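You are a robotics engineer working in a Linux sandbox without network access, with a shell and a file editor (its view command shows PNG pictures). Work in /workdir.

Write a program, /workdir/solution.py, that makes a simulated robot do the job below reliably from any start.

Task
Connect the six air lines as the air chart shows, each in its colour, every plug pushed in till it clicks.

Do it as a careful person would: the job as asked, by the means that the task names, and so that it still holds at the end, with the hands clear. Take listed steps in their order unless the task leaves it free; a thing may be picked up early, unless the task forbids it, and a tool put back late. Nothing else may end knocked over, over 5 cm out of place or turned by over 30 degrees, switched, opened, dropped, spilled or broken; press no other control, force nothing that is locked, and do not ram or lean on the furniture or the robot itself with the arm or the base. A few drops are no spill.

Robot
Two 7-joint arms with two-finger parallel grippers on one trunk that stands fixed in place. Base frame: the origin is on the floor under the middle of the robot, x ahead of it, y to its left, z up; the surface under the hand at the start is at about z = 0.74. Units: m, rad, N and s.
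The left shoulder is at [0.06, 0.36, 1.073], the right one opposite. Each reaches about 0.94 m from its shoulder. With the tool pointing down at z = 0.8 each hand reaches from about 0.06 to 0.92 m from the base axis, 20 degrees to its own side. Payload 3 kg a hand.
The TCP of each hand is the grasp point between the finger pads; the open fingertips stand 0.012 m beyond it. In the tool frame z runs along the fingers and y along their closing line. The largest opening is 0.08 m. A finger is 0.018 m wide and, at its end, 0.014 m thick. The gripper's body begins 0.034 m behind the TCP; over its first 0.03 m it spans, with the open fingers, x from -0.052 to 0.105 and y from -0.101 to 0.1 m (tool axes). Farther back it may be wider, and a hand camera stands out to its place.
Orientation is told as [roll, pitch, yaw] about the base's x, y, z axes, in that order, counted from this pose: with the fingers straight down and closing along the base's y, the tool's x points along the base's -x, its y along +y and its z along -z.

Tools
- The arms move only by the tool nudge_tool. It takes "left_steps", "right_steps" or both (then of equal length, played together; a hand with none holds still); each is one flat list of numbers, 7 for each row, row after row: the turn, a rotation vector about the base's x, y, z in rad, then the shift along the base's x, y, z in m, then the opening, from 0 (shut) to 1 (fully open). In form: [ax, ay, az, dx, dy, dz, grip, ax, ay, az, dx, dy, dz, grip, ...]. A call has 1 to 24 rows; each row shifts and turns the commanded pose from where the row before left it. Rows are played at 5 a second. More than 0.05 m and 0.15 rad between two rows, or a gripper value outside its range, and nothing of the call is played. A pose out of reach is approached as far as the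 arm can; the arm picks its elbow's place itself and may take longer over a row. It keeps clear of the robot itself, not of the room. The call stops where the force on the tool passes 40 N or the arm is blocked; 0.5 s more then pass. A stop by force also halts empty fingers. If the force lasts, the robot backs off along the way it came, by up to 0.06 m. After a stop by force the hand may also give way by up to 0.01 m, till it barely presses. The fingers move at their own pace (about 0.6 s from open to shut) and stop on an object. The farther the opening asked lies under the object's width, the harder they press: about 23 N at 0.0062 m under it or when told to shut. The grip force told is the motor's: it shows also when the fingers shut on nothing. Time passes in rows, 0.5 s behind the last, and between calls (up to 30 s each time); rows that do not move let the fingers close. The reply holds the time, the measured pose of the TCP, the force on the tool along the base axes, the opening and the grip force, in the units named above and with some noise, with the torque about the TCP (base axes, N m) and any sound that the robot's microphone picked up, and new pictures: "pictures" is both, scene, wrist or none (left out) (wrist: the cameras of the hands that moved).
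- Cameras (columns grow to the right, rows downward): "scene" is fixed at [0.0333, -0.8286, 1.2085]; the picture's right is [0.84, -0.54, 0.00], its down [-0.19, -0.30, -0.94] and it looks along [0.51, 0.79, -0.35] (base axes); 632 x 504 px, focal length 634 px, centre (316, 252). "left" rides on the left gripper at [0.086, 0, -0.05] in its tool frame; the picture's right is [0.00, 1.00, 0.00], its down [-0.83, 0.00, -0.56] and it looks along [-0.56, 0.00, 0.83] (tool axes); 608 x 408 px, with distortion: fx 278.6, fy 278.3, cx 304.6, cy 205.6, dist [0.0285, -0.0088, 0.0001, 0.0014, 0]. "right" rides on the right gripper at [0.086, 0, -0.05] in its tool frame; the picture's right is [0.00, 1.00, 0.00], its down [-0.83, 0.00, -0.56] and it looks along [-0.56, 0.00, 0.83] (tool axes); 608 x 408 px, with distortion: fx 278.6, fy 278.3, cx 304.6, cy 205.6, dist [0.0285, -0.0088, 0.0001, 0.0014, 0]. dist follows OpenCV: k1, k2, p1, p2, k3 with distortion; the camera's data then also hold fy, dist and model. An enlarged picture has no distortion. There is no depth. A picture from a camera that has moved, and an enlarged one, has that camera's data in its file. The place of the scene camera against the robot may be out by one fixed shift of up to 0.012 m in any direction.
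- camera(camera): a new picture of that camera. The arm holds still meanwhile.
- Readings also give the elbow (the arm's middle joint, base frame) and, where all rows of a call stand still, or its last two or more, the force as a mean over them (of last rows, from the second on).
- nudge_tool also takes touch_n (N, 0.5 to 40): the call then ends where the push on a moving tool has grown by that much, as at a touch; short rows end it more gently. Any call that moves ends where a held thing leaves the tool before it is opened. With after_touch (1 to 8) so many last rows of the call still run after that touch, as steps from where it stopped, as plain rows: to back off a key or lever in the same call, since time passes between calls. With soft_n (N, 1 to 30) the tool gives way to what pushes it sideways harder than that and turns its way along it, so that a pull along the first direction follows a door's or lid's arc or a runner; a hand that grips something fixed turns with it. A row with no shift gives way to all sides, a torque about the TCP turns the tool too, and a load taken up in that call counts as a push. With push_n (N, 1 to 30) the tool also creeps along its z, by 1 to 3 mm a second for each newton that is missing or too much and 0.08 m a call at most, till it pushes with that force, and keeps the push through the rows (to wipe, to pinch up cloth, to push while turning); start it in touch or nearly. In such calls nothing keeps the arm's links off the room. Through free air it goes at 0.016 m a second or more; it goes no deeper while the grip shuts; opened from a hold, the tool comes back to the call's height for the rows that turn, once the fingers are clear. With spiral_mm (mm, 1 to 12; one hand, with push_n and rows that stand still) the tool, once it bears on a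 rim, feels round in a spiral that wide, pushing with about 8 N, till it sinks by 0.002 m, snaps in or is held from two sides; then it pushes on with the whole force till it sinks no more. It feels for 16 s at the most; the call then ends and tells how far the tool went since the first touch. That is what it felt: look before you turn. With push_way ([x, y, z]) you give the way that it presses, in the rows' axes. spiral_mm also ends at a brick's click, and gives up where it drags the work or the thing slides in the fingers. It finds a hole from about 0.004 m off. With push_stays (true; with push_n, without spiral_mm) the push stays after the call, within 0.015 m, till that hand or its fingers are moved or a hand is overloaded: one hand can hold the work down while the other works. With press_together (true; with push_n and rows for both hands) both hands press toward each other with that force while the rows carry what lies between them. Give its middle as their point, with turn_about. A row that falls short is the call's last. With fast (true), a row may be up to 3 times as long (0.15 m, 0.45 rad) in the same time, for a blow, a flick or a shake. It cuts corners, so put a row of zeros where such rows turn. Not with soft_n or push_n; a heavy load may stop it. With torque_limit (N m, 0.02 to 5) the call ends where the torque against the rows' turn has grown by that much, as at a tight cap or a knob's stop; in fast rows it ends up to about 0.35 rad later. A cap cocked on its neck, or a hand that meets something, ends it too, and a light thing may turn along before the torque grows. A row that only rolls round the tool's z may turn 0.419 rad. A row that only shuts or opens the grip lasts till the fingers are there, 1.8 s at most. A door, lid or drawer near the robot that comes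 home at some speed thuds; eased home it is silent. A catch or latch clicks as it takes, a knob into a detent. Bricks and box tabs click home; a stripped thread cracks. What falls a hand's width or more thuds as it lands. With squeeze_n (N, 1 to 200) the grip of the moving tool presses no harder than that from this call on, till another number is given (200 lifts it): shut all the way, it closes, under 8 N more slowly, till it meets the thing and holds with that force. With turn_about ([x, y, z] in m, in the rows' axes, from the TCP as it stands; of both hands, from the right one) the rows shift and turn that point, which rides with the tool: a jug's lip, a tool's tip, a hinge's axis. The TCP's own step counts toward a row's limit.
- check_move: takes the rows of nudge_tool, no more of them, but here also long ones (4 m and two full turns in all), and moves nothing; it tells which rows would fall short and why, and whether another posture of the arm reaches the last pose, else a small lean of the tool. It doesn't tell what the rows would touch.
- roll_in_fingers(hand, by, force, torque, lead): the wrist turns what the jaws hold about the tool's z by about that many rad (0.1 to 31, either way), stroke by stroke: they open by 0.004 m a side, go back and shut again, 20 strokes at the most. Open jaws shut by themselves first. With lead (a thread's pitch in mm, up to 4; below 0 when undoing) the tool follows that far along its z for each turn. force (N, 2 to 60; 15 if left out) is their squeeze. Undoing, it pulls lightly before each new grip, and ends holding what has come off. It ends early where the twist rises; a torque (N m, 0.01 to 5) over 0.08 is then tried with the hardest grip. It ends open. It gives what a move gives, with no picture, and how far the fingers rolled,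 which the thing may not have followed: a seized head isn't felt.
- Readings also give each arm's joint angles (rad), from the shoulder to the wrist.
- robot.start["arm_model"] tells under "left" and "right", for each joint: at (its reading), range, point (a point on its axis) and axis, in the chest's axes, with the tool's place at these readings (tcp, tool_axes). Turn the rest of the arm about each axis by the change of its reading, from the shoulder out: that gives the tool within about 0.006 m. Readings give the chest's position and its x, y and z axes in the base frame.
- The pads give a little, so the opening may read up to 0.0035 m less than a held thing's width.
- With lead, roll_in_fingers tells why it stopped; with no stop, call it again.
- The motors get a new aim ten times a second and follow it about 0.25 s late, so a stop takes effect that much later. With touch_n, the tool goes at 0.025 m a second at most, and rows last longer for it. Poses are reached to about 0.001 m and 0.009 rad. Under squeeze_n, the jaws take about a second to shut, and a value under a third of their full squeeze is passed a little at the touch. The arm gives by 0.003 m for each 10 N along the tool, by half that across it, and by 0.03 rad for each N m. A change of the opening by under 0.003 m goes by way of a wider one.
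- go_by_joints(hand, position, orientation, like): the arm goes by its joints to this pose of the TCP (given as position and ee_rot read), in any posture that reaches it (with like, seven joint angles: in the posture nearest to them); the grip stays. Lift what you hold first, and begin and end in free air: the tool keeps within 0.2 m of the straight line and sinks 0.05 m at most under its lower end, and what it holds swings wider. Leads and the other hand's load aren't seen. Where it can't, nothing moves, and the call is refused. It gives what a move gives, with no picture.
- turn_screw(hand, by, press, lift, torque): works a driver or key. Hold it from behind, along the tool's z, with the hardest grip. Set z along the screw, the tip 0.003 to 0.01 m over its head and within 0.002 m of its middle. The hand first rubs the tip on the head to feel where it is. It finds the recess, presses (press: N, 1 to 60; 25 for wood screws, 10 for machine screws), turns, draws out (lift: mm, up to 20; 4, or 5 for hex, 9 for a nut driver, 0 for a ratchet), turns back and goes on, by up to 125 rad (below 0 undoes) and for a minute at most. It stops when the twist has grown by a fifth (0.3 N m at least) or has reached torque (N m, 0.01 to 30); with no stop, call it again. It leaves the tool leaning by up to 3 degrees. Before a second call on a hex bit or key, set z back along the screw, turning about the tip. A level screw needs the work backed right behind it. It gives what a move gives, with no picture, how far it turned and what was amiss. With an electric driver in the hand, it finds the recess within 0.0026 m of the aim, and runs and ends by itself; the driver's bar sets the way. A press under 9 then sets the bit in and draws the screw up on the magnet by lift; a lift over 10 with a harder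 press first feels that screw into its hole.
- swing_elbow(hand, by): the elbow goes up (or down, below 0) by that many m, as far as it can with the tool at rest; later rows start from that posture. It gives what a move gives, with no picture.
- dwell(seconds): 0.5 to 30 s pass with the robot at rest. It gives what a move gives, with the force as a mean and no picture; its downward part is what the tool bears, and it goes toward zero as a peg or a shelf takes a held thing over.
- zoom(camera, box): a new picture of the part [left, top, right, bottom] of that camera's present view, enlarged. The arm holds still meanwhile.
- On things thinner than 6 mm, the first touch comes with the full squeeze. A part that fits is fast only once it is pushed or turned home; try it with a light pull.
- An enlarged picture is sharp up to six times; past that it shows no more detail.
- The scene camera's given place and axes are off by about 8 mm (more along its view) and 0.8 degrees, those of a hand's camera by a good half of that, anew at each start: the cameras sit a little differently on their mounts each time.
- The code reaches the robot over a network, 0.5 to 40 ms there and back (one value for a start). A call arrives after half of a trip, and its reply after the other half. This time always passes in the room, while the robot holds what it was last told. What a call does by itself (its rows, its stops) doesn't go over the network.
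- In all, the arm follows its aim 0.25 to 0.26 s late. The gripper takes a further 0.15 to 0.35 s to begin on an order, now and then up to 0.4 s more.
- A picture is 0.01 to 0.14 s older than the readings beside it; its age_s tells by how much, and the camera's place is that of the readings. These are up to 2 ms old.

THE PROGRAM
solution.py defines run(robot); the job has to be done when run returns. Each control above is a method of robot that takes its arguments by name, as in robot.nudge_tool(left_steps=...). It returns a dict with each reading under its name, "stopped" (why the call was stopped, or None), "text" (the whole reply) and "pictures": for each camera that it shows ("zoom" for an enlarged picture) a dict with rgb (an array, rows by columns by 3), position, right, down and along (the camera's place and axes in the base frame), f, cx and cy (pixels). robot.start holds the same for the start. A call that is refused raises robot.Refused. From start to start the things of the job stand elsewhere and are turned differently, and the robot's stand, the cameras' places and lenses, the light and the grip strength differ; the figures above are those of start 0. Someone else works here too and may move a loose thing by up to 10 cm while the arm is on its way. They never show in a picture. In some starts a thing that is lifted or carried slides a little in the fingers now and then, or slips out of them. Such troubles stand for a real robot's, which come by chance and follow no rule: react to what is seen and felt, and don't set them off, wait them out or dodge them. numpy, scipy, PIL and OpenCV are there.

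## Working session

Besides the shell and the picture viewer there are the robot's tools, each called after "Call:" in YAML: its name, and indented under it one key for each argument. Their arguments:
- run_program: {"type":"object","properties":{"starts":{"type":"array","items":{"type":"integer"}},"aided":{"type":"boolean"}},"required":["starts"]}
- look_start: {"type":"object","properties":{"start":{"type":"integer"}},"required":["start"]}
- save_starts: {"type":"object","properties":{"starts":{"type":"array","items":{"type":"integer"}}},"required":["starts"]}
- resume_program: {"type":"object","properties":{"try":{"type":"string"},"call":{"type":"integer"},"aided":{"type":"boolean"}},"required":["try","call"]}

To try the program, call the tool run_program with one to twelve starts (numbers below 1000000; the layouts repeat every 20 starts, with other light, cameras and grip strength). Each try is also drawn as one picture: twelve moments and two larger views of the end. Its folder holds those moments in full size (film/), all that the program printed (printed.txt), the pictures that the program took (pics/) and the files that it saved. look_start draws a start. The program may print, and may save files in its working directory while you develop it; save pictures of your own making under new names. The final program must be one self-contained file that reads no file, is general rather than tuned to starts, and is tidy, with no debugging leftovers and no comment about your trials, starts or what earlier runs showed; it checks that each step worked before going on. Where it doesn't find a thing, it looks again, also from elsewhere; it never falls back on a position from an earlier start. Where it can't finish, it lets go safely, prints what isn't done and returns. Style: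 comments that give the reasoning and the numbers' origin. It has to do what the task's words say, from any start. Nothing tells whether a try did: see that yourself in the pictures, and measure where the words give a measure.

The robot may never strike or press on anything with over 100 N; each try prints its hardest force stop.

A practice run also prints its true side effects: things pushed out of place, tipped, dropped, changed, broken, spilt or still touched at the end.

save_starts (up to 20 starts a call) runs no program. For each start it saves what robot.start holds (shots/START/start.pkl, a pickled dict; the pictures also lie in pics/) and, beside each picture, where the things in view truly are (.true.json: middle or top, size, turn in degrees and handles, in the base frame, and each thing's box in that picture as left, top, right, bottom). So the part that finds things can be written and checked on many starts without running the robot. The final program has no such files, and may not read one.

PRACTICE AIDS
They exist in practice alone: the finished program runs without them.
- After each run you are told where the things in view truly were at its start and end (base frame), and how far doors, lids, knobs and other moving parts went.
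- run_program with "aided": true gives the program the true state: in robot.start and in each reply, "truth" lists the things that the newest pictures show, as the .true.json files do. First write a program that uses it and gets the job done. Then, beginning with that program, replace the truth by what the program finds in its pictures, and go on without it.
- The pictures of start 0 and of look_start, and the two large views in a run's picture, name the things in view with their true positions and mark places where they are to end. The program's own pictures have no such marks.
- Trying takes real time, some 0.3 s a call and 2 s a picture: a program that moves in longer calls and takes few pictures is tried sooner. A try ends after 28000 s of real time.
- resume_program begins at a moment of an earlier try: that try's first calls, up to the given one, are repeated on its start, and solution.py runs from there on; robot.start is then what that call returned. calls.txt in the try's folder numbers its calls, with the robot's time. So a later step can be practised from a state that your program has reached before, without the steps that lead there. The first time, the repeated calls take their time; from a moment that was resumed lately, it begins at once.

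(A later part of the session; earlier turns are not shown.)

```bash
cd /workdir && cat src/4_job.py
```

```text
# ---------------------------------------------------------------- the job

LANE = -.07                             # lines are carried here, so that one that slips lands on the bench
LOW = SLEEVE_R + GRIP_DEPTH             # the TCP's height for a grip on the bench
RAISED = LOW + .008                     # a grip above this is on something that doesn't lie on the bench
ROOMY, BLOCKED = 10, 150                # mm2 of other things under the fingers: a few stray cells; over one hose
MOST_STEPS, MOST_MISHAPS = 30, 12       # for one line, which takes 2 steps, and 1 for each line in its way


def ports_of(row):
    """The two ports of a chart row, the left one first."""
    return sorted((row[0], row[2]), key=lambda port: -PORT_Y[port])


def work_zone(row):
    """The stretch of the bench (from y, to y) that a line takes up while it is being connected.

    With its left plug in, the other lies up to 0.16 to the right; an open finger needs 0.035 beyond each.
    """
    y = PORT_Y[ports_of(row)[0]]
    return y - .195, y + .035


def in_zone(points, zone):
    return ((points[..., 1] > zone[0]) & (points[..., 1] < zone[1]) & (points[..., 0] < .01)).any(-1)


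class Job:
    def __init__(self, robot):
        self.arms = Arms(robot)
        self.left, self.right = self.hands = self.arms.hands
        self.filled = {}            # port: colour of the plug latched in it
        self.tried = []             # grips taken in vain since a plug last went in or a line was laid aside
        self.spots = {colour: [] for colour in TINTS}       # where lines have been laid aside
        self.refuge = None          # where the line in the hand is laid down if a step fails

    def hand_for(self, row):
        return self.left if PORT_Y[row[0]] > 0 else self.right

    def other(self, hand):
        return self.right if hand is self.left else self.left

    def done(self, row):
        return row[0] in self.filled and row[2] in self.filled

    # ---- survey

    def survey(self):
        """Find the ports, from the middle of the arms' reach or else from other places around it."""
        for place in ((.56, -.04, .36), (.48, -.10, .38), (.64, .02, .34), (.52, -.04, .40)):
            try:
                return self.survey_from(*place)
            except Mishap as mishap:
                print(f"Trying again: {mishap}.")
        raise Stuck("the ports were not found")

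    def survey_from(self, x, y, z):
        """Find the port row, then calibrate each hand's camera on its own half of the ports."""
        for hand in self.hands:
            hand.calibration, hand.opening = np.r_[0, 0, BENCH_TOP, np.zeros(7)], NARROW
        views = self.arms.views_from({h: [h.rise(.3), (x, y + .3 * h.outward, z, 0, .35, 0)]
                                      for h in self.hands}, within=np.inf)
        row = find_row(views)
        if row is None:
            raise Mishap("the vices do not show")
        for hand, view in zip(self.hands, views):
            hand.calibration[[0, 1, 3]] = row
            bench = grid(np.arange(-.2, -.02, .01), np.arange(-.55, .55, .01), [0.])
            hand.bench_tint = np.nanmedian(chroma(view.colours(bench)).reshape(-1, 2), 0)
        # Turning the hand about all three axes is what shows the camera's shift on its seat.
        # Close to the robot the wrist is almost straight, and a full tilt would flip it over.
        tilt = np.clip((row[0] - .40) / .28, .35, 1)
        # A view that an arm doesn't quite reach serves as well: its picture comes with its true pose.
        shots = [self.arms.views_from({h: [aimed_at(np.array([0, .22 * h.outward, PORT_Z]), distance,
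                                                    (tilt * roll, tilt * pitch, yaw))]
                                       for h in self.hands}, within=np.inf)
                 for distance, roll, pitch, yaw in ((.25, 0, -.1, 0), (.17, 0, -.55, 0), (.2, .35, -.3, .5),
                                                    (.2, -.35, -.35, .45), (.2, -.35, -.3, -.5), (.2, .35, -.35, -.45))]
        for hand in self.hands:
            hand.unwind()
        if not all(calibrate(hand, own) for hand, own in zip(self.hands, zip(*shots))):
            raise Mishap("the bores do not show clearly")

    def look(self, first=0):
        """The whole bench from above; from up to two other places as well, if not all plugs show.

        The pitch turns the cameras nearly straight down, and from 0.4 each sees its half of the bench.
        """
        scenes = []
        # The fingers shut only high up: a hose that lay between them would be locked in behind the pads.
        self.arms.move({hand: [hand.rise(CARRY)] for hand in self.hands}, within=.1)
        for hand in self.hands:
            hand.opening = NARROW
        for x, y, z in np.roll([(-.09, .28, .32), (-.10, .21, .35), (-.11, .36, .33)], -first, axis=0):
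            paths = {h: [(x, y * h.outward, z, 0, .38, 0)] for h in self.hands}
            scenes.append(Scene(self.arms.views_from(paths, within=.1), self.filled))
            if scenes[-1].plugs_shown == len(PORT_Y):
                break
        scene = max(scenes, key=lambda scene: scene.plugs_shown)
        self.filled = scene.filled
        return scene

    # ---- taking hold

    def crowding(self, scene, hand, grip):
        """How hard a grip is to take: the area (mm2) of other things where the fingers (18 by 14 mm) go."""
        yaw = hand.yaw_for(grip)
        if yaw is None or not hand.reaches(grip.point):
            return np.inf
        inner = grip.radius + grip.spare
        # A connected hose stands off the bench; between the fingers it would be caught behind the pads.
        raised = [scene.shown_at(np.r_[p, HOSE_R], PORT_Z - .005) for line in scene.lines
                  if not line.loose and line.colour != grip.colour for p in line.course[::3]
                  if np.linalg.norm(p - grip.point[:2]) < .06]
        if raised and (np.abs(turned(raised - grip.point[:2], -yaw)) < [.013, inner + .009]).all(1).any():
            return np.inf
        cells = 0
        for colour, shown in scene.maps.items():
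            # On the map the thing itself is shifted by its height and blurred by a few mm.
            centre, gap = (scene.shown_at(grip.point), .0045) if colour == grip.colour else (grip.point[:2], .001)
            across = np.arange(grip.radius + gap, inner + .0151, scene.CELL)
            fingers = grid(np.arange(-.0095, .0096, scene.CELL), np.r_[across, -across])
            cells += np.sum(shown[scene.cell(centre + turned(fingers, yaw))] > .5)
        tried = sum(np.linalg.norm(grip.point - g.point) < .012 for g in self.tried)
        return cells * (1000 * scene.CELL) ** 2 + BLOCKED * tried

    def best_grip(self, scene, hands, grips):
        """The hand and grip with the most room; if there is little to choose, the first hand and a sleeve."""
        choices = [(hand, grip) for hand in hands for grip in grips]
        costs = [self.crowding(scene, hand, grip) + (0 if grip.plug else ROOMY + 100 * grip.back)
                 + 3 * ROOMY * hands.index(hand) for hand, grip in choices]
        if min(costs, default=np.inf) == np.inf:
            raise Mishap("a line shows no place where it can be gripped")
        return choices[np.argmin(costs)]

    def take(self, hand, guess):
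        """Look closely at a grip and close the fingers on it. Returns the grip as it lay."""
        self.tried.append(guess)
        yaw, over = hand.yaw_for(guess), guess.point
        hand.opening = opening = 2 * (guess.radius + guess.spare)
        # Two views 60 mm apart give the height, in case the line rests on something.
        aside = min((over + sign * .06 * heading(yaw + np.pi / 2) for sign in (1, -1)),
                    key=lambda p: p[0] - 10 * hand.reaches(p))
        # The other hand waits high over its own end of the bench.
        self.arms.move({hand: [upright(aside, yaw, TRAVEL)],
                        self.other(hand): [upright((-.12, -.47 * hand.outward, .33))]})
        views = [hand.view_from(upright(aside, yaw, .11)),
                 hand.view_from(upright(over, yaw, .11), upright(over, yaw, .085))]
        grip = (locate_sleeve if guess.plug else locate_hose)(views, guess)
        if grip is None or np.linalg.norm(grip.point[:2] - over[:2]) > .02:     # then its room was not judged
            raise Mishap(f"the {guess.colour} line is not where it was seen")
        # A plug that doesn't lie level is gripped at its slant, so that it is level once the hand is upright.
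        # The two views tell a slant to about 0.045.
        pitch = -np.clip(grip.plug.rise, -.25, .25) if grip.plug and abs(grip.plug.rise) > .045 else 0.
        yaw = hand.yaw_for(grip, leeway=.002 - BLOCK_TOP * max(pitch, 0))
        if yaw is None:
            raise Mishap(f"the hand has no room at the {grip.colour} line")
        x, y, _ = grip.point + GRIP_DEPTH * pitch * heading(yaw)
        z = max(grip.point[2] + GRIP_DEPTH, LOW + .009 * abs(pitch))        # a slanted finger's corner is lower
        hand.go((x, y, max(z + .016, .06), 0, pitch, yaw), (x, y, z + .016, 0, pitch, yaw), step=.025)
        # The last 16 mm, a plug's thickness and a margin, go by touch; a raised grip may bend the hose under it.
        if hand.go((x, y, z, 0, pitch, yaw), step=.002, touch_n=8 if z > RAISED else 4)["stopped"]:
            if hand.pose[2] > z + .0025:
                raise Mishap(f"the hand came down on something beside the {grip.colour} line")
            hand.go(hand.rise(hand.pose[2] + .0015), step=.002)     # so that the closing fingers don't scrape
        # The pads give, so the opening reads about 1 mm under the true width.
        if hand.grip(0)["stopped"] or abs(hand.reading("width") - (2 * grip.radius - .001)) > .002:
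            hand.grip(opening)
            raise Mishap(f"the fingers did not close on the {grip.colour} line alone")
        self.refuge = hand.pose
        return grip

    def take_plug(self, hand, guess):
        """Returns how high the TCP must be for the plug in its fingers to be level with the ports."""
        plug, pose = self.take(hand, guess).plug, hand.pose
        return PORT_Z - Rotation.from_euler("xyz", pose[3:]).inv().apply(plug.centre - pose[:3])[2]

    def tow(self, hand, *poses):
        """Move a held line that could be caught, giving up at a quarter of the pull that a latch takes."""
        if hand.go(*poses, step=.01, touch_n=10)["stopped"]:
            raise Mishap("a line is caught on something")

    def lift_line(self, hand, wary=False):
        """Lift a whole line clear. The hand moves ahead as it rises, so the far plug doesn't drag."""
        pose = hand.pose
        ahead = heading(pose[5]) * (1 if hand.reaches(pose[:3] + .06 * heading(pose[5])) else 0)
        way = [upright(pose[:3] + s * ahead, pose[5], z) for s, z in ((0, .07), (.015, .13), (.06, .22), (.06, CARRY))]
        if wary:
            self.tow(hand, *way)
        else:
            hand.go(*way, step=.02)

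    def carry(self, hand, to):
        """Carry a hanging line along the lane, unless it stays beyond the blocks' end."""
        pose = hand.pose
        same_end = min(pose[1] * hand.outward, to[1] * hand.outward) > BLOCKS_END + .05
        way = [] if same_end else [upright((LANE, pose[1], CARRY), pose[5]), upright((LANE, to[1], CARRY), to[5])]
        hand.go(*way, to, step=.025, settle=2)

    def set_down(self, hand, pose):
        """Lower what the hand holds to the bench, or till it touches, and leave it there."""
        hand.go(upright(pose, pose[5], .03), step=.02)
        hand.go(upright(pose, pose[5], LOW + .001), step=.002, touch_n=4)
        hand.grip(hand.reading("width") + 2 * SPARE)
        self.withdraw(hand)

    def withdraw(self, hand):
        """Lift the open hand off the lines. A hose caught behind the pads shows as a pull; wider fingers drop it."""
        for opening in (2 * OPEN, FULL_OPENING):
            if not hand.go(hand.rise(CARRY), step=.01, touch_n=6)["stopped"]:
                return
            hand.go(hand.pose - [0, 0, .01, 0, 0, 0], step=.01, touch_n=6)
            hand.grip(opening)

    # ---- moving a line out of the way

    def free_spot(self, scene, line, grip, hand, user, zones):
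        """Where to lay a line: the pose of the hand that holds it by that grip.

        The spot is outside the first of the zones. If it can be, it is also clear of other lines,
        within reach of the hand that will connect the line, outside the later zones, and not one
        that the line had to be moved from before.
        """
        own = np.zeros(scene.xy.shape[:2], bool)
        own[scene.cell(line.course)] = True
        own = ndimage.distance_transform_edt(~own) * scene.CELL < .014
        others = np.any([(m > .5) & ~(own & (c in (line.colour, "yellow"))) for c, m in scene.maps.items()], 0)
        room = ndimage.distance_transform_edt(~ndimage.binary_opening(others, np.ones((2, 2)))) * scene.CELL
        # At rest a line is a U, 0.09 between its plugs and 0.165 from their tips to the bend.
        side = line.side(grip.point, grip.yaw)
        outline = np.array([(u, side * v) for u in np.linspace(-.115, .034, 9) for v in np.linspace(0, .09, 5)]
                           + [(-.132, side * .045)])
        places = grid(np.arange(-.22, .17, .01), np.arange(-.57, .571, .01)).reshape(-1, 2)
        best = (np.inf, None)
        for yaw in (0, np.pi / 2, -np.pi / 2):
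            points = places[:, None] + turned(outline, yaw)
            held = places - turned([grip.back, 0], yaw)
            first = places + turned([0, max(side, 0) * .09], yaw)
            inside = np.minimum(points[..., 0] - BENCH_FRONT, BENCH_SIDE - np.abs(points[..., 1]))
            gap = room[scene.cell(points)].min(1)
            # The light bend may overhang the bench's edge a little; the plugs, which are the weight, may not.
            ok = ((inside.min(1) > -.02) & (inside[:, outline[:, 0] > -.05].min(1) > .035)
                  & ~((points[..., 0] > -.01) & (np.abs(points[..., 1]) < BLOCKS_END + .03)).any(1)
                  & (points[..., 0].max(1) < .17) & ~in_zone(points, (zones[0][0] - .025, zones[0][1] + .025))
                  & hand.can_stand(held, yaw) & hand.reaches(held + .07 * heading(yaw)[:2]))
            handy = np.all([user.can_stand(first + slack, yaw) for slack in ([0, 0], [.012, .012], [.012, -.012])], 0)
            # The unit of cost is one more move of this line later on; lying on or by another costs many.
            cost = (sum(in_zone(points, (a - .02, b + .02)) for a, b in zones[1:]) + .3 * (yaw != 0)
                    + 30 * np.clip(.04 - gap, 0, None) + 10 * (gap < .015) + 5 * ~handy
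                    + 15 * np.clip(.01 - inside.min(1), 0, None)
                    + sum(3 * (np.linalg.norm(held - xy, axis=1) < .03) for xy in self.spots[line.colour])
                    + .5 * np.linalg.norm(held - grip.point[:2], axis=1) + np.where(ok, 0, np.inf))
            if cost.min() < best[0]:
                best = (cost.min(), upright((*held[cost.argmin()], 0), yaw))
        return best[1]

    def move_aside(self, scene, line, user, zones):
        """Lay a loose line outside the first of the zones, for the hand that will connect it."""
        hand, grip = self.best_grip(scene, [user, self.other(user)], line.grips)
        spot = self.free_spot(scene, line, grip, hand, user, zones)
        if spot is None:
            raise Mishap(f"there is no room to lay a {line.colour} line aside")
        self.take(hand, grip)
        self.lift_line(hand, wary=bool(line.under))
        self.lay_line(hand, spot)
        self.spots[line.colour].append(spot[:2])
        self.tried.clear()

    def lay_line(self, hand, spot):
        """The lift in reverse, which leaves the line in its natural U."""
        yaw, ahead = spot[5], heading(spot[5])
        self.carry(hand, upright(spot[:3] + .06 * ahead, yaw, CARRY))
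        self.refuge = spot
        hand.go(*(upright(spot[:3] + s * ahead, yaw, z) for s, z in ((.06, .22), (.02, .13), (0, .07))), step=.02)
        self.set_down(hand, spot)

    def draw_back(self, scene, hand, line, anchor, goal):
        """Swing the free end of a line that is in one port away from the blocks, by its hose."""
        side = np.sign(PORT_Y[goal] - PORT_Y[anchor])
        boot = np.array([BOOT_END - NIPPLE_END, PORT_Y[anchor]])
        target = np.array([-.11, PORT_Y[anchor] + .145 * side, .9 * side])      # the widest U that stays put

        def slack(grip):
            """How far from the port the grip can go, short of pulling the hose taut."""
            return .9 * (HOSE_LENGTH - grip.back)

        def tethered(pose, radius, z):
            """That pose, drawn in to within the radius of the plug that is in its port."""
            away = pose[:2] - boot
            return upright((*boot + away * min(1, radius / np.linalg.norm(away)), z), pose[5])

        spots = {}
        # A line that runs under another is taken far back, so that it is drawn out and not wound round it.
        for grip in line.grips[len(line.grips) // 2 if line.under else 0:]:
            turn = target[2] - grip.end[2]
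            wanted = target[:2] + turned(grip.point[:2] - grip.end[:2], turn)
            for yaw in (grip.yaw, grip.yaw + np.pi) * (not grip.plug):
                options = [tethered(upright(wanted + [ahead, 0], yaw + turn, 0), slack(grip), 0)
                           for ahead in np.arange(0, .04, .005)]        # close to the robot, it has to lie farther out
                spot = next((s for s in options if hand.can_stand(s, s[5])), None)
                if spot is not None and abs(hand.wrapped(spot[5]) - hand.wrapped(yaw)) < 2.5:
                    spots[Grip(grip.colour, grip.point, yaw, grip.end, back=grip.back)] = spot
        _, grip = self.best_grip(scene, [hand], list(spots))
        self.take(hand, grip)
        pose, spot = hand.pose, spots[grip]
        way = [hand.rise(.055)]         # over the connected hoses, which are as high as the ports
        if pose[2] > RAISED:
            # It is draped over another line. Its plug, which droops by 0.06, is swung out over that one.
            beyond = tethered(spot + [.01, .07 * side, 0, 0, 0, 0], slack(grip), .06)
            way += [tethered(p, .85 * slack(grip), .115) for p in (pose, spot, beyond)] + [beyond]
        self.tow(hand, *way, upright(spot, spot[5], .055))
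        self.set_down(hand, spot)
        self.tried = [g for g in self.tried if not g.plug]

    # ---- plugging in

    def insert(self, hand, port, colour, height):
        """Push the held plug in till it clicks, and let go."""
        y, inward = PORT_Y[port], heading(hand.calibration[3]).tolist()
        hand.go(upright((-NOSE - .012, y, height)), step=.02)
        # The joints stick by up to 1 mm when they reverse, so the aim is trimmed while creeping forward.
        for gap in (.007, .004, .002):
            if hand.go(upright((-NOSE - gap, y, height)), step=.002, touch_n=6)["stopped"]:
                break
        self.arms.heard = ""
        # The seal and the latch take 12 N. The seat is 13 mm in; the push is aimed past it, so that it ends by force.
        for force in (17, 21, 24):
            hand.go(np.r_[-NOSE + .027, hand.pose[1:]], step=.0013, touch_n=force)
            if "snap" not in self.arms.heard and hand.pose[0] < -NOSE + .005:       # on the rim
                self.arms.play({hand: hand.still(4)}, push_n=9, spiral_mm=4, push_way=inward)
            if "snap" in self.arms.heard:
                break
            self.arms.play({hand: hand.still(4)}, soft_n=2)                         # sheds side load
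        else:
            # A latch holds over 40 N, the seal alone far less: what stays in under 20 N is latched.
            if not hand.go(np.r_[-NOSE - .015, hand.pose[1:]], step=.0013, touch_n=20)["stopped"]:
                raise Mishap(f"the plug did not latch in port {port}")
        self.filled[port] = colour
        self.tried.clear()
        seated = hand.pose
        hand.grip(AJAR)
        hand.go(upright(seated[:3] - [.004, 0, 0], z=seated[2] + .02),      # up, and back from the solenoids
                upright(seated[:3] - [.02, 0, 0], z=.11), step=.02)

    def connect_first(self, hand, grip, port):
        """Bring a line to the left one of its ports.

        The line is laid out sideways, well back from the ports, and then slid forward: its free plug
        lags behind and ends up 0.05 to 0.1 out from the blocks, where the hand has room to take it.
        """
        height, y = self.take_plug(hand, grip), PORT_Y[port]
        self.lift_line(hand)
        self.carry(hand, upright((-.11, y - .06, CARRY)))
        self.refuge = upright((-.09, y, 0))
        hand.go(upright((-.11, y - .06, .21)), upright((-.12, y, .11)), upright((-.12, y, .055)), step=.015, settle=1)
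        hand.go(upright((-.06, y, .05)), step=.015)
        self.insert(hand, port, grip.colour, height)

    def connect_second(self, hand, grip, port):
        """Bring the free plug of a line to its port, at a height that clears the connected hoses."""
        height = self.take_plug(hand, grip)
        pose, x = hand.pose, -NOSE - .012
        self.tow(hand, upright(pose, pose[5], .05), upright((min(pose[0], x - .02), pose[1], .08)),
                 upright((x - .01, PORT_Y[port], .08)))
        self.insert(hand, port, grip.colour, height)

    # ---- choosing what to do

    def step(self, index, scene, mishaps):
        """Do the next thing that the chart's row of that number needs."""
        row = CHART[index]
        hand, colour, ports = self.hand_for(row), row[1], ports_of(row)
        loose = [line for line in scene.lines if line.loose]
        # Of two lines of one colour, the left one is for the left ports.
        row_of = {}
        for c in TINTS:
            rows = [i for i, r in enumerate(CHART) if r[1] == c and not self.filled.keys() & ports_of(r)]
            lines = sorted((line for line in loose if line.colour == c), key=lambda line: -len(line.plugs))[:len(rows)]
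            row_of.update(zip(sorted(lines, key=lambda line: -line.course[:, 1].mean()), rows))

        def clear_away(line):
            """Move that line aside, or first the one that lies on it."""
            passed = [line]
            while above := [o for o in passed[-1].under if o.loose and o not in passed]:
                passed.append(above[0])
            # Lines may be hooked into each other. One that is lifted near its end slides off; by its middle, it
            # would hang on and be carried away.
            top = min(passed, key=lambda one: max((far for o, far in one.under.items() if o.loose), default=0))
            own = row_of.get(top, index)
            self.move_aside(scene, top, self.hand_for(CHART[own]),
                            [work_zone(r) for r in CHART[index:max(own, index + 1)]])

        if self.filled.keys() & ports:      # one plug is in
            anchor, goal = ports if ports[0] in self.filled else ports[::-1]
            line = next(line for line in scene.lines if any(p.port == anchor for p in line.plugs))
            grip = next((g for g in line.grips if g.plug), None)
            near = [o for o in loose if o in line.under
                    or grip and np.linalg.norm(o.course - grip.point[:2], axis=1).min() < .03]
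            if near:
                return clear_away(near[0])
            if grip is None and mishaps % 3 < 2:        # look twice more before moving the hose to uncover it
                raise Mishap(f"the free plug of the {colour} line was not found")
            if grip is None or self.crowding(scene, hand, grip) >= BLOCKED:
                return self.draw_back(scene, hand, line, anchor, goal)
            return self.connect_second(hand, grip, goal)
        line = next((line for line, i in row_of.items() if i == index), None)
        if line is None:
            raise Mishap(f"no loose {colour} line was found")
        in_the_way = [o for o in loose if o is not line and in_zone(o.course, work_zone(row))]
        if in_the_way:
            return clear_away(in_the_way[0])
        # Laying a line down again frees and straightens it, so that its left plug can be gripped squarely.
        grip = line.grips[0]
        if (line.under or line.side(grip.point, grip.yaw) > 0 or self.crowding(scene, hand, grip) > ROOMY
                or abs(hand.yaw_for(grip) - grip.yaw) > .06):
            return clear_away(line)
        return self.connect_first(hand, grip, ports[0])

    def let_go(self, hand, patient):
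        """After a mishap: lay down what the hand still holds, or if that has failed too, lower it where it is."""
        if hand.holding and patient and hand.pose[2] > CARRY - .03:
            self.lay_line(hand, self.refuge)
        elif hand.holding and patient:
            self.tow(hand, hand.rise(.06), upright(self.refuge, self.refuge[5], .06))
            self.set_down(hand, self.refuge)
        elif hand.holding:
            hand.go(upright(hand.pose, hand.pose[5], LOW), step=.005, touch_n=4)
        if hand.opening == 0:
            hand.grip(AJAR)
        if hand.pose[2] < CARRY - .01:
            self.withdraw(hand)
        hand.grip(2 * OPEN)

    def connect_all(self):
        """Look, do one step, and so on. The last look confirms that every plug is still in its port."""
        steps, mishaps = [0] * len(CHART), [0] * len(CHART)
        index = in_a_row = 0        # mishaps since the last look
        while in_a_row < 5:
            try:
                for hand in self.hands if in_a_row else []:
                    self.let_go(hand, patient=in_a_row == 1)
                    hand.unwind()
                scene, in_a_row = self.look(mishaps[index]), 0
                to_do = [i for i, row in enumerate(CHART)
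                         if not self.done(row) and steps[i] < MOST_STEPS and mishaps[i] < MOST_MISHAPS]
                if not to_do:
                    return
                index = to_do[0]
                steps[index] += 1
                self.step(index, scene, mishaps[index])
            except Mishap as mishap:
                print(f"Trying again: {mishap}.")
                mishaps[index] += 1
                in_a_row += 1
        raise Stuck("the arms cannot move as they should")


def run(robot):
    """Connect all lines; what cannot be finished is let go of and reported."""
    job = Job(robot)
    try:
        job.survey()
        job.connect_all()
    except (Stuck, Mishap) as trouble:
        print(f"Stopped: {trouble}.")
        for hand in job.hands:
            with suppress(Mishap):
                job.let_go(hand, patient=False)
                hand.unwind()
    for row in CHART:
        if not job.done(row):
            print(f"Not done: the {row[1]} line from {row[0]} to {row[2]}.")
    if all(map(job.done, CHART)):
        print("All six lines are connected.")
```

```bash
cd /workdir && cat src/2_view.py
```

```text
# ---------------------------------------------------------------- pictures

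def chroma(rgb):
    log = np.log(np.asarray(rgb, np.float32) + 6)       # the 6 keeps grain in the dark colourless
    return np.stack([log[..., 0] - log[..., 1], log[..., 1] - log[..., 2]], -1)


class View:
    """A hand-camera picture, placed in the bench frame by its hand's calibration."""

    def __init__(self, picture, hand):
        self.hand, self.data = hand, picture
        self.rgb = np.asarray(picture["rgb"], np.float32)
        self.grey = self.rgb.mean(2)
        u, _, v = np.linalg.svd(np.array([picture[k] for k in ("right", "down", "along")], float).T)
        self.axes = u @ v       # the axes are told rounded; this makes them square again
        self.tints = {}

    def pose(self, calibration=None):
        """The camera's place and axes in the bench frame."""
        c = self.hand.calibration if calibration is None else calibration
        to_bench = Rotation.from_euler("z", -c[3]).as_matrix()
        place = np.asarray(self.data["position"]) + self.axes @ c[4:7]
        return to_bench @ (place - c[:3]), to_bench @ self.axes @ Rotation.from_rotvec(c[7:]).as_matrix()

    def project(self, points, calibration=None):
        """Pixels of points in the bench frame, by OpenCV's lens model."""
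        place, axes = self.pose(calibration)
        p, d = (points - place) @ axes, self.data
        depth = np.maximum(p[..., 2], 1e-3)
        x, y = p[..., 0] / depth, p[..., 1] / depth
        k1, k2, p1, p2, _ = d.get("dist", np.zeros(5))
        r2 = np.minimum(x * x + y * y, 3)       # beyond the picture's corners the model would fold back
        gain = 1 + k1 * r2 + k2 * r2 * r2
        x, y = (x * gain + 2 * p1 * x * y + p2 * (r2 + 2 * x * x),
                y * gain + 2 * p2 * x * y + p1 * (r2 + 2 * y * y))
        # cx and cy count from the picture's corner, array indices from the first pixel's middle.
        return np.stack([d["cx"] - .5 + d["f"] * x, d["cy"] - .5 + d.get("fy", d["f"]) * y], -1)

    def sample(self, image, points, outside=0.):
        uv = self.project(points)
        return ndimage.map_coordinates(image, [uv[..., 1], uv[..., 0]], order=1, cval=outside)

    def colours(self, points):
        return np.stack([self.sample(self.rgb[..., k], points, np.nan) for k in range(3)], -1)

    def tint(self, name):
        """How much each pixel has that colour, 0 to 1. Brass counts as a pale yellow.

        It counts fully from 65 % of the colour's strength, as shine and blur thin it out, and within
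        30 degrees of its hue; the hues of the four lines are over 70 degrees apart.
        """
        if name not in self.tints:
            want = np.array(BRASS if name == "brass" else TINTS[name], np.float32)
            c = chroma(cv2.GaussianBlur(self.rgb, (0, 0), .6)) - self.hand.bench_tint
            along = c @ unit(want)
            cosine = along / np.maximum(np.linalg.norm(c, axis=2), 1e-6)
            self.tints[name] = (np.clip((along / np.linalg.norm(want) - .25) / .4, 0, 1)
                                * np.clip((cosine - .75) / .12, 0, 1)).astype(np.float32)
        return self.tints[name]


# ---------------------------------------------------------------- finding the ports

def find_row(views):
    """Rough place (x, y, yaw) of the port row, or None, from the two black vices on the light bench.

    Points on the vices must be dark, points on the bench and the other blocks light. The search
    covers all places where the arms could do the job; a flawless match scores 1.
    """
    side = np.array([1, -1, 1])
    front = grid([BLOCK_FACE], np.linspace(.07, .145, 6), [.012, .055]).reshape(-1, 3)
    top = grid([.02, .035], np.linspace(.07, .145, 4), [BLOCK_TOP]).reshape(-1, 3)
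    light = np.array([[-.012, .075, 0], [-.012, .11, 0], [-.012, .145, 0], [.03, .01, 0], [.02, .195, .066],
                      [.02, .235, .066], [.02, .275, .066], [.02, .33, .066], [.02, .37, .066]])
    dark, light = np.vstack([front, top, front * side, top * side]), np.vstack([light, light * side])
    places = grid(np.arange(.40, .85, .005), np.arange(-.3, .3, .005), [0.]).reshape(-1, 1, 3)
    darkness = [np.clip(2.2 - 4 * v.grey / np.median(v.grey), 0, 1) for v in views]     # 1 under 30 % of the median
    for d in darkness:      # the shut fingers, with their black pads, fill the picture's lower middle
        height, width = d.shape
        d[int(.63 * height):, int(.41 * width):int(.59 * width)] = np.nan

    def mean_darkness(points):
        seen = np.array([v.sample(d, places + points, np.nan) for v, d in zip(views, darkness)])
        count = np.isfinite(seen).sum(0)
        return np.where(count > 0, np.nansum(seen, 0) / np.maximum(count, 1), .4).mean(1)

    best = (-1,)
    for yaw in np.arange(-.3, .301, .025):
        turn = Rotation.from_euler("z", yaw)
        score = mean_darkness(turn.apply(dark)) - mean_darkness(turn.apply(light))
        best = max(best, (score.max(), *places[score.argmax(), 0, :2], yaw))
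    return best[1:] if best[0] > .45 else None


def find_bores(view):
    """Pixel of each port's bore that the view shows, by port number.

    Seen on the plane of the mouths a port is a dark disc in a light ring. The whole row is
    matched first, which tells the ports apart, and then each disc's edge is fitted.
    """
    step, half = .0005, 14      # the pattern is 7 mm in radius, and so lies within the port's 9 mm collar
    shifts = 44                 # the row may be off by 22 mm either way
    ys, zs = np.arange(-.40, .40, step), PORT_Z + np.arange(-.04, .04, step)
    plane = grid([0.], ys, zs)[0]
    flat = view.sample(view.grey, plane, np.nan)
    radius = np.linalg.norm(grid(*[np.arange(-half, half + 1) * step] * 2), axis=2)
    disc = np.clip((radius - BORE_R) / .0008 + .5, 0, 1).astype(np.float32)
    match = cv2.matchTemplate(np.nan_to_num(flat), disc, cv2.TM_CCOEFF_NORMED,
                              mask=(radius < .0072).astype(np.float32))
    match = np.pad(np.nan_to_num(match, posinf=0, neginf=0), half)
    match[ndimage.maximum_filter(np.isnan(flat), 2 * half + 1)] = 0
    near = ndimage.maximum_filter(np.clip(match - .6, 0, None), 11)
    rows = np.round((PORTS[:, 1] - ys[0]) / step).astype(int)
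    votes = ndimage.gaussian_filter(sum(near[r - shifts:r + shifts + 1] for r in rows), 2)
    shift, column = np.unravel_index(votes.argmax(), votes.shape)
    angles, radii = np.arange(32) * np.pi / 16, np.arange(.002, .006, .0001)
    spokes = np.stack([0 * angles, np.cos(angles), np.sin(angles)], 1)
    circle = np.c_[spokes[:, 1:], np.ones(32)]
    found = {}
    for port, row in enumerate(rows + shift - shifts):
        corner = np.array([row - 10, max(column - 10, 0)])
        window = match[corner[0]:row + 11, corner[1]:column + 11]
        if window.max() < .75:
            continue
        centre = plane[tuple(corner + np.unravel_index(window.argmax(), window.shape))].copy()
        for _ in range(2):
            profiles = view.sample(view.grey, centre + spokes[:, None] * radii[:, None])
            rise = np.clip(ndimage.gaussian_filter1d(profiles, 2, axis=1, order=1), 0, None) ** 2
            edge = rise @ radii / (rise.sum(1) + 1e-9)
            fit = np.linalg.lstsq(circle, edge, rcond=None)[0]
            centre[1:] += fit[:2]
        if np.std(circle @ fit - edge) < .0002:     # round to a third of a pixel, so not partly hidden
            found[port] = view.project(centre)
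    return found


def calibrate(hand, views):
    """Fit the bench's place and the camera's true seat on the hand to the bores in many views.

    The seat is off by several mm, a bore forgives 1 mm. The first two views face the row
    squarely; they come first, as a rough place cannot make them mistake one port for the next.
    Returns whether the fit holds.
    """
    def bores_shown(calibration):
        hand.calibration = calibration
        return sum(len(find_bores(v)) for v in views[:2])

    # The rough place is least sure in depth.
    guesses = [hand.calibration + np.r_[x, np.zeros(9)] for x in (0, -.012, .012, -.024, .024)]
    hand.calibration = rough = max(guesses, key=bores_shown)
    leeway = np.array([.2, .2, .05, 1.] + [.05] * 6)        # a miss of 1 pixel weighs as much as these
    for some in (views[:2], views[:2], views, views):
        sightings = [(v, b) for v in some for b in [find_bores(v)] if len(b) >= 2]
        if not sightings:
            return False
        stiffness = 1 if some is views else np.r_[[5] * 4, [50] * 6]    # two views don't show the seat

        def misses(c):
            pixels = [(v.project(PORTS[list(b)], c) - list(b.values())).ravel() for v, b in sightings]
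            return np.concatenate(pixels + [(c - rough) / leeway * stiffness])

        fit = least_squares(misses, hand.calibration, loss="soft_l1", x_scale=.01)
        fit = least_squares(misses, fit.x, loss="cauchy", f_scale=.3, x_scale=.01)
        hand.calibration = fit.x
    # A pixel is 0.7 mm at the bores. A shift of five times the seat's stated error would be a false fit.
    return len(sightings) >= 5 and np.mean(np.abs(fit.fun[:-10]) < .6) > .8 and np.abs(fit.x[4:7]).max() < .025


# ---------------------------------------------------------------- finding plugs and lines

def plug_marks():
    """What a picture should show on and beside a plug.

    Columns: place along the axis, offset toward the camera, offset sideways, whether brass
    (else the line's colour) is looked for, whether it should be there, weight.
    """
    marks = []

    def on(first, last, radius, angles, brass, there, weight):
        points = [(s, radius * np.cos(a), radius * np.sin(a))
                  for s in np.arange(first, last, .002) for a in np.radians(angles)]
        marks.extend((*p, brass, there, weight / len(points)) for p in points)

    def beside(first, last, offsets, brass, weight):
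        points = [(s, 0, sign * t) for s in np.arange(first, last, .002) for t in offsets for sign in (1, -1)]
        marks.extend((*p, brass, 0, weight / len(points)) for p in points)

    on(SLEEVE_END + .001, HEX_END, SLEEVE_R, (-66, -45, 0, 45, 66), 0, 1, .30)
    on(BOOT_END - .008, SLEEVE_END, HOSE_R, (0,), 0, 1, .08)
    on(HEX_END + .001, NIPPLE_END, SLEEVE_R, (-45, -15, 15, 45), 1, 1, .14)
    on(TIP - .007, TIP - .001, NIPPLE_R, (-25, 25), 1, 1, .10)
    beside(SLEEVE_END + .001, HEX_END, (.0072, .0085), 0, .14)
    beside(BOOT_END - .002, SLEEVE_END - .001, (.0058,), 0, .09)
    beside(NIPPLE_END + .005, TIP, (.0055,), 1, .09)
    beside(TIP + .002, TIP + .008, (.001,), 1, .06)
    return np.array(marks)


PLUG_MARKS = plug_marks()
HOSE_MARKS = np.array([(s, 0, t, 0, abs(t) < HOSE_R, 1)
                       for s in np.linspace(-.008, .008, 5) for t in (-.0042, -.002, 0, .002, .0042)])


def shape_misses(view, colour, poses, marks=PLUG_MARKS):
    """Weighted differences between a view and the marks of a plug or hose at poses (x, y, z, yaw, rise).

    Their squares add up to the misfit: under 0.05 for a plug in plain view, up to 0.2 for one
    with a hose across it, and 0.6 for the bare bench.
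    """
    poses = np.atleast_2d(poses)
    yaw, rise = poses[:, 3], poses[:, 4]
    axis = np.stack([np.cos(yaw) * np.cos(rise), np.sin(yaw) * np.cos(rise), np.sin(rise)], 1)
    across = unit(np.cross(axis, view.pose()[0] - poses[:, :3]))
    points = poses[:, None, :3] + marks[:, :3] @ np.stack([axis, np.cross(across, axis), across], 1)
    brass = marks[:, 3] > 0
    seen = np.empty(points.shape[:2])
    seen[:, brass] = view.sample(view.tint("brass"), points[:, brass])
    seen[:, ~brass] = view.sample(view.tint(colour), points[:, ~brass])
    return (seen - marks[:, 4]) * np.sqrt(marks[:, 5] / marks[:, 5].sum())


class Plug:
    """A plug as seen: lying loose, or in the port of that name."""

    def __init__(self, colour, pose, misfit=0., port=None):
        self.colour, self.misfit, self.port = colour, misfit, port
        self.centre, self.yaw, self.rise = np.array(pose[:3]), pose[3], pose[4]
        self.axis = heading(self.yaw) * np.cos(self.rise) + [0, 0, np.sin(self.rise)]
        self.pose = np.array(pose)

    def at(self, s):
        """The point on its axis, so far toward the tip from its middle."""
        return self.centre + s * self.axis


def fit_plug(views, colour, start, free, step, rounds):
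    """The plug that fits the views best, with only the free parts of its pose changed."""
    change = np.diag([1, 1, 1, 30, 30])[free]       # a turn of 0.03 rad moves its ends about 1 mm
    # The unknowns start at 1, as least_squares takes its probing step as a share of their size.
    fit = least_squares(lambda d: np.concatenate([shape_misses(v, colour, start + (d - 1) @ change)[0] for v in views]),
                        np.ones(len(free)), diff_step=step, x_scale=.002, max_nfev=rounds)
    return Plug(colour, start + (fit.x - 1) @ change, 2 * fit.cost / len(views))


def find_plugs(view, colour, low, high):
    """The plugs of that colour lying between two corners, best first, taken to lie flat.

    A search in steps of half a sleeve's radius and 12 degrees is followed by a fine fit.
    """
    places = grid(np.arange(low[0], high[0], .003), np.arange(low[1], high[1], .003), [SLEEVE_R]).reshape(-1, 3)
    places = places[view.sample(view.tint(colour), places) > .5]
    if not len(places):
        return []
    poses = np.array([(*p, yaw, 0) for p in places for yaw in np.radians(np.arange(-180, 180, 12))])
    misfit = np.concatenate([(shape_misses(view, colour, part, PLUG_MARKS[::2]) ** 2).sum(1)
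                             for part in np.array_split(poses, len(poses) // 4000 + 1)])
    plugs = []
    while misfit.min() < .30 and len(plugs) < 20:
        pose = poses[misfit.argmin()]
        # The reversed pose stays in the running: brass is so like yellow that only the fine fit tells them apart.
        misfit[(np.linalg.norm(poses[:, :2] - pose[:2], axis=1) < .011) & (np.cos(poses[:, 3] - pose[3]) > 0)] = 1
        plugs.append(fit_plug([view], colour, pose, free=[0, 1, 3], step=.0002, rounds=15))
    kept = []
    for plug in sorted(plugs, key=lambda p: p.misfit):
        if plug.misfit < .22 and all(np.linalg.norm(plug.centre - k.centre) > .012 for k in kept):
            kept.append(plug)
    return kept


class Grip:
    """A place to hold a line by: a plug's sleeve, or the hose so far back from there.

    end is the pose (x, y, yaw) of the sleeve at the line's nearer end.
    """

    def __init__(self, colour, point, yaw, end, plug=None, back=0.):
        self.colour, self.point, self.yaw, self.end, self.plug, self.back = colour, point, yaw, end, plug, back
        self.radius, self.spare = (SLEEVE_R, SPARE) if plug else (HOSE_R, HOSE_SPARE)


def sleeve_of(plug):
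    return Grip(plug.colour, plug.at(GRIP_AT), plug.yaw, np.r_[plug.at(GRIP_AT)[:2], plug.yaw], plug)


def locate_sleeve(views, grip):
    """The grip on a plug, with the plug's full pose, from two close views; None if it isn't there."""
    guess, colour, rays, yaws = grip.plug, grip.colour, [], []
    for view in views:
        found = [p for p in find_plugs(view, colour, guess.centre[:2] - .05, guess.centre[:2] + .05)
                 if np.cos(p.yaw - guess.yaw) > .7]
        if not found:
            return None
        plug = min(found, key=lambda p: np.linalg.norm(p.centre - guess.centre))
        rays.append((view.pose()[0], unit(plug.centre - view.pose()[0])))
        yaws.append(plug.yaw)
    across = [np.eye(3) - np.outer(d, d) for _, d in rays]      # for the point nearest to both lines of sight
    centre = np.linalg.solve(sum(across), sum(a @ place for a, (place, _) in zip(across, rays)))
    plug = fit_plug(views, colour, np.array([*centre, yaws[-1], 0]), free=[0, 1, 2, 3, 4], step=.0001, rounds=30)
    return sleeve_of(plug) if plug.misfit < .2 and 0 < plug.centre[2] < .05 else None


def locate_hose(views, guess):
    """A grip on a hose from two close views along it; None if it isn't there.

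    A hose that is draped over a connected one may be as high as the ports, and slant.
    """
    poses = grid([0.], np.arange(-.015, .0151, .001), np.arange(HOSE_R, .046, .001),
                 guess.yaw + np.linspace(-.3, .3, 5), np.linspace(-.6, .6, 5)).reshape(-1, 5)
    poses[:, :2] = guess.point[:2] + turned(poses[:, :2], guess.yaw)
    misfit = np.mean([(shape_misses(view, guess.colour, poses, HOSE_MARKS) ** 2).sum(1) for view in views], 0)
    pose = poses[misfit.argmin()]
    return Grip(guess.colour, pose[:3], pose[3], guess.end, back=guess.back) if misfit.min() < .15 else None


class Line:
    """An air line: its plugs (the left one first, if both show), its course, what lies on it.

    The hose runs from the first of the given plugs to the second, or as far as it shows.
    """

    def __init__(self, plugs, hose, bodies):
        self.colour, self.course = plugs[0].colour, np.vstack([hose, *bodies])
        self.plugs = sorted(plugs, key=lambda p: self.side(p.centre, p.yaw))
        self.loose = all(p.port is None for p in plugs)
        self.under = {}         # line that lies on this one: how far from its own nearer plug it does so
        self.grips = [sleeve_of(p) for p in self.plugs if p.port is None]
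        hose = ndimage.gaussian_filter1d(hose, 3, axis=0, mode="nearest")
        for way, plug in zip((hose, hose[::-1]), plugs + [None]):
            along = np.r_[0, np.cumsum(np.linalg.norm(np.diff(way, axis=0), axis=1))]
            if along[-1] < .16 or plug and plug.port:       # a stub of the course, or the end that is in a port
                continue

            def pose_at(d):
                ahead, here, behind = way[np.searchsorted(along, [d - .012, d, d + .012])]
                return np.r_[here, np.arctan2(*(ahead - behind)[::-1])]

            # The U's legs are straight for 0.08; a line that is in a port may be held up to its bend.
            for d in np.arange(.015, .081 if self.loose else .131, .005):
                x, y, yaw = pose_at(d)
                self.grips.append(Grip(self.colour, np.array([x, y, HOSE_R]), yaw,
                                       sleeve_of(plug).end if plug else pose_at(.012), back=d + GRIP_AT - BOOT_END))

    def side(self, point, yaw):
        """+1 if the rest of the line lies to the left of that point and heading, else -1."""
        return 1 if turned(self.course.mean(0) - point[:2], -yaw)[1] > 0 else -1


def off_the_blocks(xy, limit):
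    """Whether a place is before the blocks (x under the limit), beside them, or in the gap between the vices.

    Elsewhere colours mean nothing: the blocks carry brass and the chart has all four.
    """
    x, y = xy[..., 0], np.abs(xy[..., 1])
    return (x < limit) | (y > BLOCKS_END + limit) | ((y < .045) & (x < .06))


class Scene:
    """The bench from above, put together from one view of each hand. A cell is about a pixel."""
    LOW, HIGH, CELL = np.array([-.34, -.66]), np.array([.20, .66]), .0015

    def __init__(self, views, filled):
        self.views = views
        cells = grid(*(np.arange(a, b, self.CELL) for a, b in zip(self.LOW, self.HIGH)), [HOSE_R])[:, :, 0]
        self.xy = cells[..., :2]
        left = self.xy[..., 1] > 0
        bench = off_the_blocks(self.xy, .012)
        self.maps = {c: bench * np.where(left, *(v.sample(v.tint(c), cells) for v in views)) for c in TINTS}
        self.filled = {port: colour for port, colour in filled.items() if self.shows_plug(port, colour)}
        self.lines = []
        for colour in TINTS:
            plugs = [Plug(colour, (-NIPPLE_END, PORT_Y[port], PORT_Z, 0, 0), port=port)
                     for port, c in self.filled.items() if c == colour] + self.loose_plugs(colour)
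            self.lines += self.join(plugs[:2 * sum(row[1] == colour for row in CHART)])
        for upper, lower in permutations(self.lines, 2):
            if upper.colour != lower.colour and len(places := self.crossings(upper, lower)) >= 2:
                lower.under[upper] = min(np.linalg.norm(places - p.centre[:2], axis=1).max() for p in upper.plugs)
        self.plugs_shown = sum(plug.misfit < .15 for line in self.lines for plug in line.plugs)

    def cell(self, xy):
        """Index into the maps."""
        index = np.round((np.asarray(xy) - self.LOW) / self.CELL).astype(int)
        return tuple(np.moveaxis(np.clip(index, 0, np.array(self.xy.shape[:2]) - 1), -1, 0))

    def view_of(self, y):
        return self.views[0 if y > 0 else 1]

    def shown_at(self, point, height=HOSE_R):
        """Where the line of sight through a point is at that height: by default, on the map."""
        eye = self.view_of(point[1]).pose()[0]
        return (eye + (point - eye) * (height - eye[2]) / (point[2] - eye[2]))[:2]

    def shows_plug(self, port, colour):
        """Whether a sleeve of that colour stands out of the port; a hose may cross over it."""
        view, sleeve = self.view_of(PORT_Y[port]), np.arange(SLEEVE_END, HEX_END, .002) - NIPPLE_END
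        points = grid(sleeve, PORT_Y[port] + np.array([-.003, .003]), [PORT_Z])
        return view.sample(view.tint(colour), points).mean() > .25

    def loose_plugs(self, colour):
        """Best first. The views overlap by a plug's length, so one on the seam is whole in either."""
        found = (find_plugs(self.views[0], colour, (self.LOW[0], -.03), self.HIGH)
                 + find_plugs(self.views[1], colour, self.LOW, (self.HIGH[0], .03)))
        plugs = []
        for plug in sorted(found, key=lambda p: p.misfit):
            x, y = plug.centre[:2]
            on_bench = x > BENCH_FRONT - .04 and abs(y) < BENCH_SIDE + .02 and off_the_blocks(plug.centre, 0)
            taken = [p.centre[:2] for p in plugs] + [self.shown_at(np.array([s, PORT_Y[port], PORT_Z]))
                                                     for port in self.filled for s in (-.005, -.02)]
            if on_bench and all(np.linalg.norm(plug.centre[:2] - t) > .012 for t in taken):
                plugs.append(plug)
        return plugs

    def join(self, plugs):
        """Pair plugs of one colour by the cheapest way along that colour, under others if need be."""
        if not plugs:
            return []
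        own, any_colour = self.maps[plugs[0].colour].copy(), np.max(list(self.maps.values()), 0)
        body = grid(np.arange(SLEEVE_END, TIP + .003, .001), np.arange(-.009, .0091, .001))
        for plug in plugs:      # plugs don't count as hose: two that touch would offer a short cut
            own[self.cell(self.shown_at(plug.centre) + turned(body, plug.yaw))] = 0
        usable = ndimage.binary_dilation(any_colour > .3, iterations=4)
        # Per m: 1 to 2 on its own colour, least along the middle; 12 under another line; 25 across a gap.
        cost = np.where(own > .4, 2 - ndimage.gaussian_filter(own, 1.5), np.where(any_colour > .4, 12, 25))
        number = np.full(own.shape, -1)
        number[usable] = np.arange(usable.sum())
        pairs = [(number, np.roll(number, step, (0, 1)), np.hypot(*step)) for step in ((1, 0), (0, 1), (1, 1), (1, -1))]
        edges = np.concatenate([np.c_[a[ok], b[ok], cost[ok] * length * self.CELL]
                                for a, b, length in pairs for ok in [(a >= 0) & (b >= 0)]])
        graph = csr_matrix((edges[:, 2], edges[:, :2].T.astype(int)), shape=[usable.sum()] * 2)
        places = self.xy[usable]
        ends = [np.linalg.norm(places - self.shown_at(p.at(BOOT_END)), axis=1).argmin() for p in plugs]
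        far, before = dijkstra(graph, directed=False, indices=ends, return_predecessors=True)
        lines, free = [], set(range(len(plugs)))

        def add(indices, last):
            """Enter the line, unless its plugs are just plug-like spots on a line already known."""
            own_plugs = [plugs[k] for k in indices]
            if any(all(np.linalg.norm(line.course - p.at(s)[:2], axis=1).min() < .006 for s in (0, SLEEVE_END))
                   for p in own_plugs if p.port is None for line in lines):
                return
            way = [last]
            while way[-1] != ends[indices[0]]:
                way.append(before[indices[0], way[-1]])
            free.difference_update(indices)
            lines.append(Line(own_plugs, places[way[::-1]], [self.body(p) for p in own_plugs]))

        links = [(far[i, ends[j]] + 2 * (plugs[i].misfit + plugs[j].misfit), i, j) for i in free for j in free if i < j]
        for _, i, j in sorted(links):
            # A hose is 0.26 m long, and costs about 1.3 per m where it is in plain view.
            if i in free and j in free and .15 < far[i, ends[j]] < 1.2:
                add([i, j], ends[j])
        for i in sorted(free, key=lambda k: plugs[k].misfit):       # their mates are hidden
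            hose = np.r_[ends[i], np.flatnonzero((far[i] < .6) & (own[usable] > .7))]
            add([i], hose[far[i, hose].argmax()])
        return lines

    def body(self, plug):
        """The plug's axis as it shows on the map."""
        return np.array([self.shown_at(plug.at(s)) for s in np.arange(BOOT_END, TIP, self.CELL)])

    def crossings(self, upper, lower):
        """The places where one line lies across another: they meet, and its colour is the one seen."""
        gaps = np.linalg.norm(lower.course[:, None] - upper.course, axis=2).min(1)
        meet = self.cell(lower.course[gaps < .004])
        on_top = self.maps[upper.colour][meet] > self.maps[lower.colour][meet] + .3
        if upper.colour == "yellow":            # the lower line's own brass is no sign of a cover
            for plug in lower.plugs:
                on_top &= np.linalg.norm(self.xy[meet] - plug.at(.016)[:2], axis=1) >= .012
        return self.xy[meet][on_top]
```

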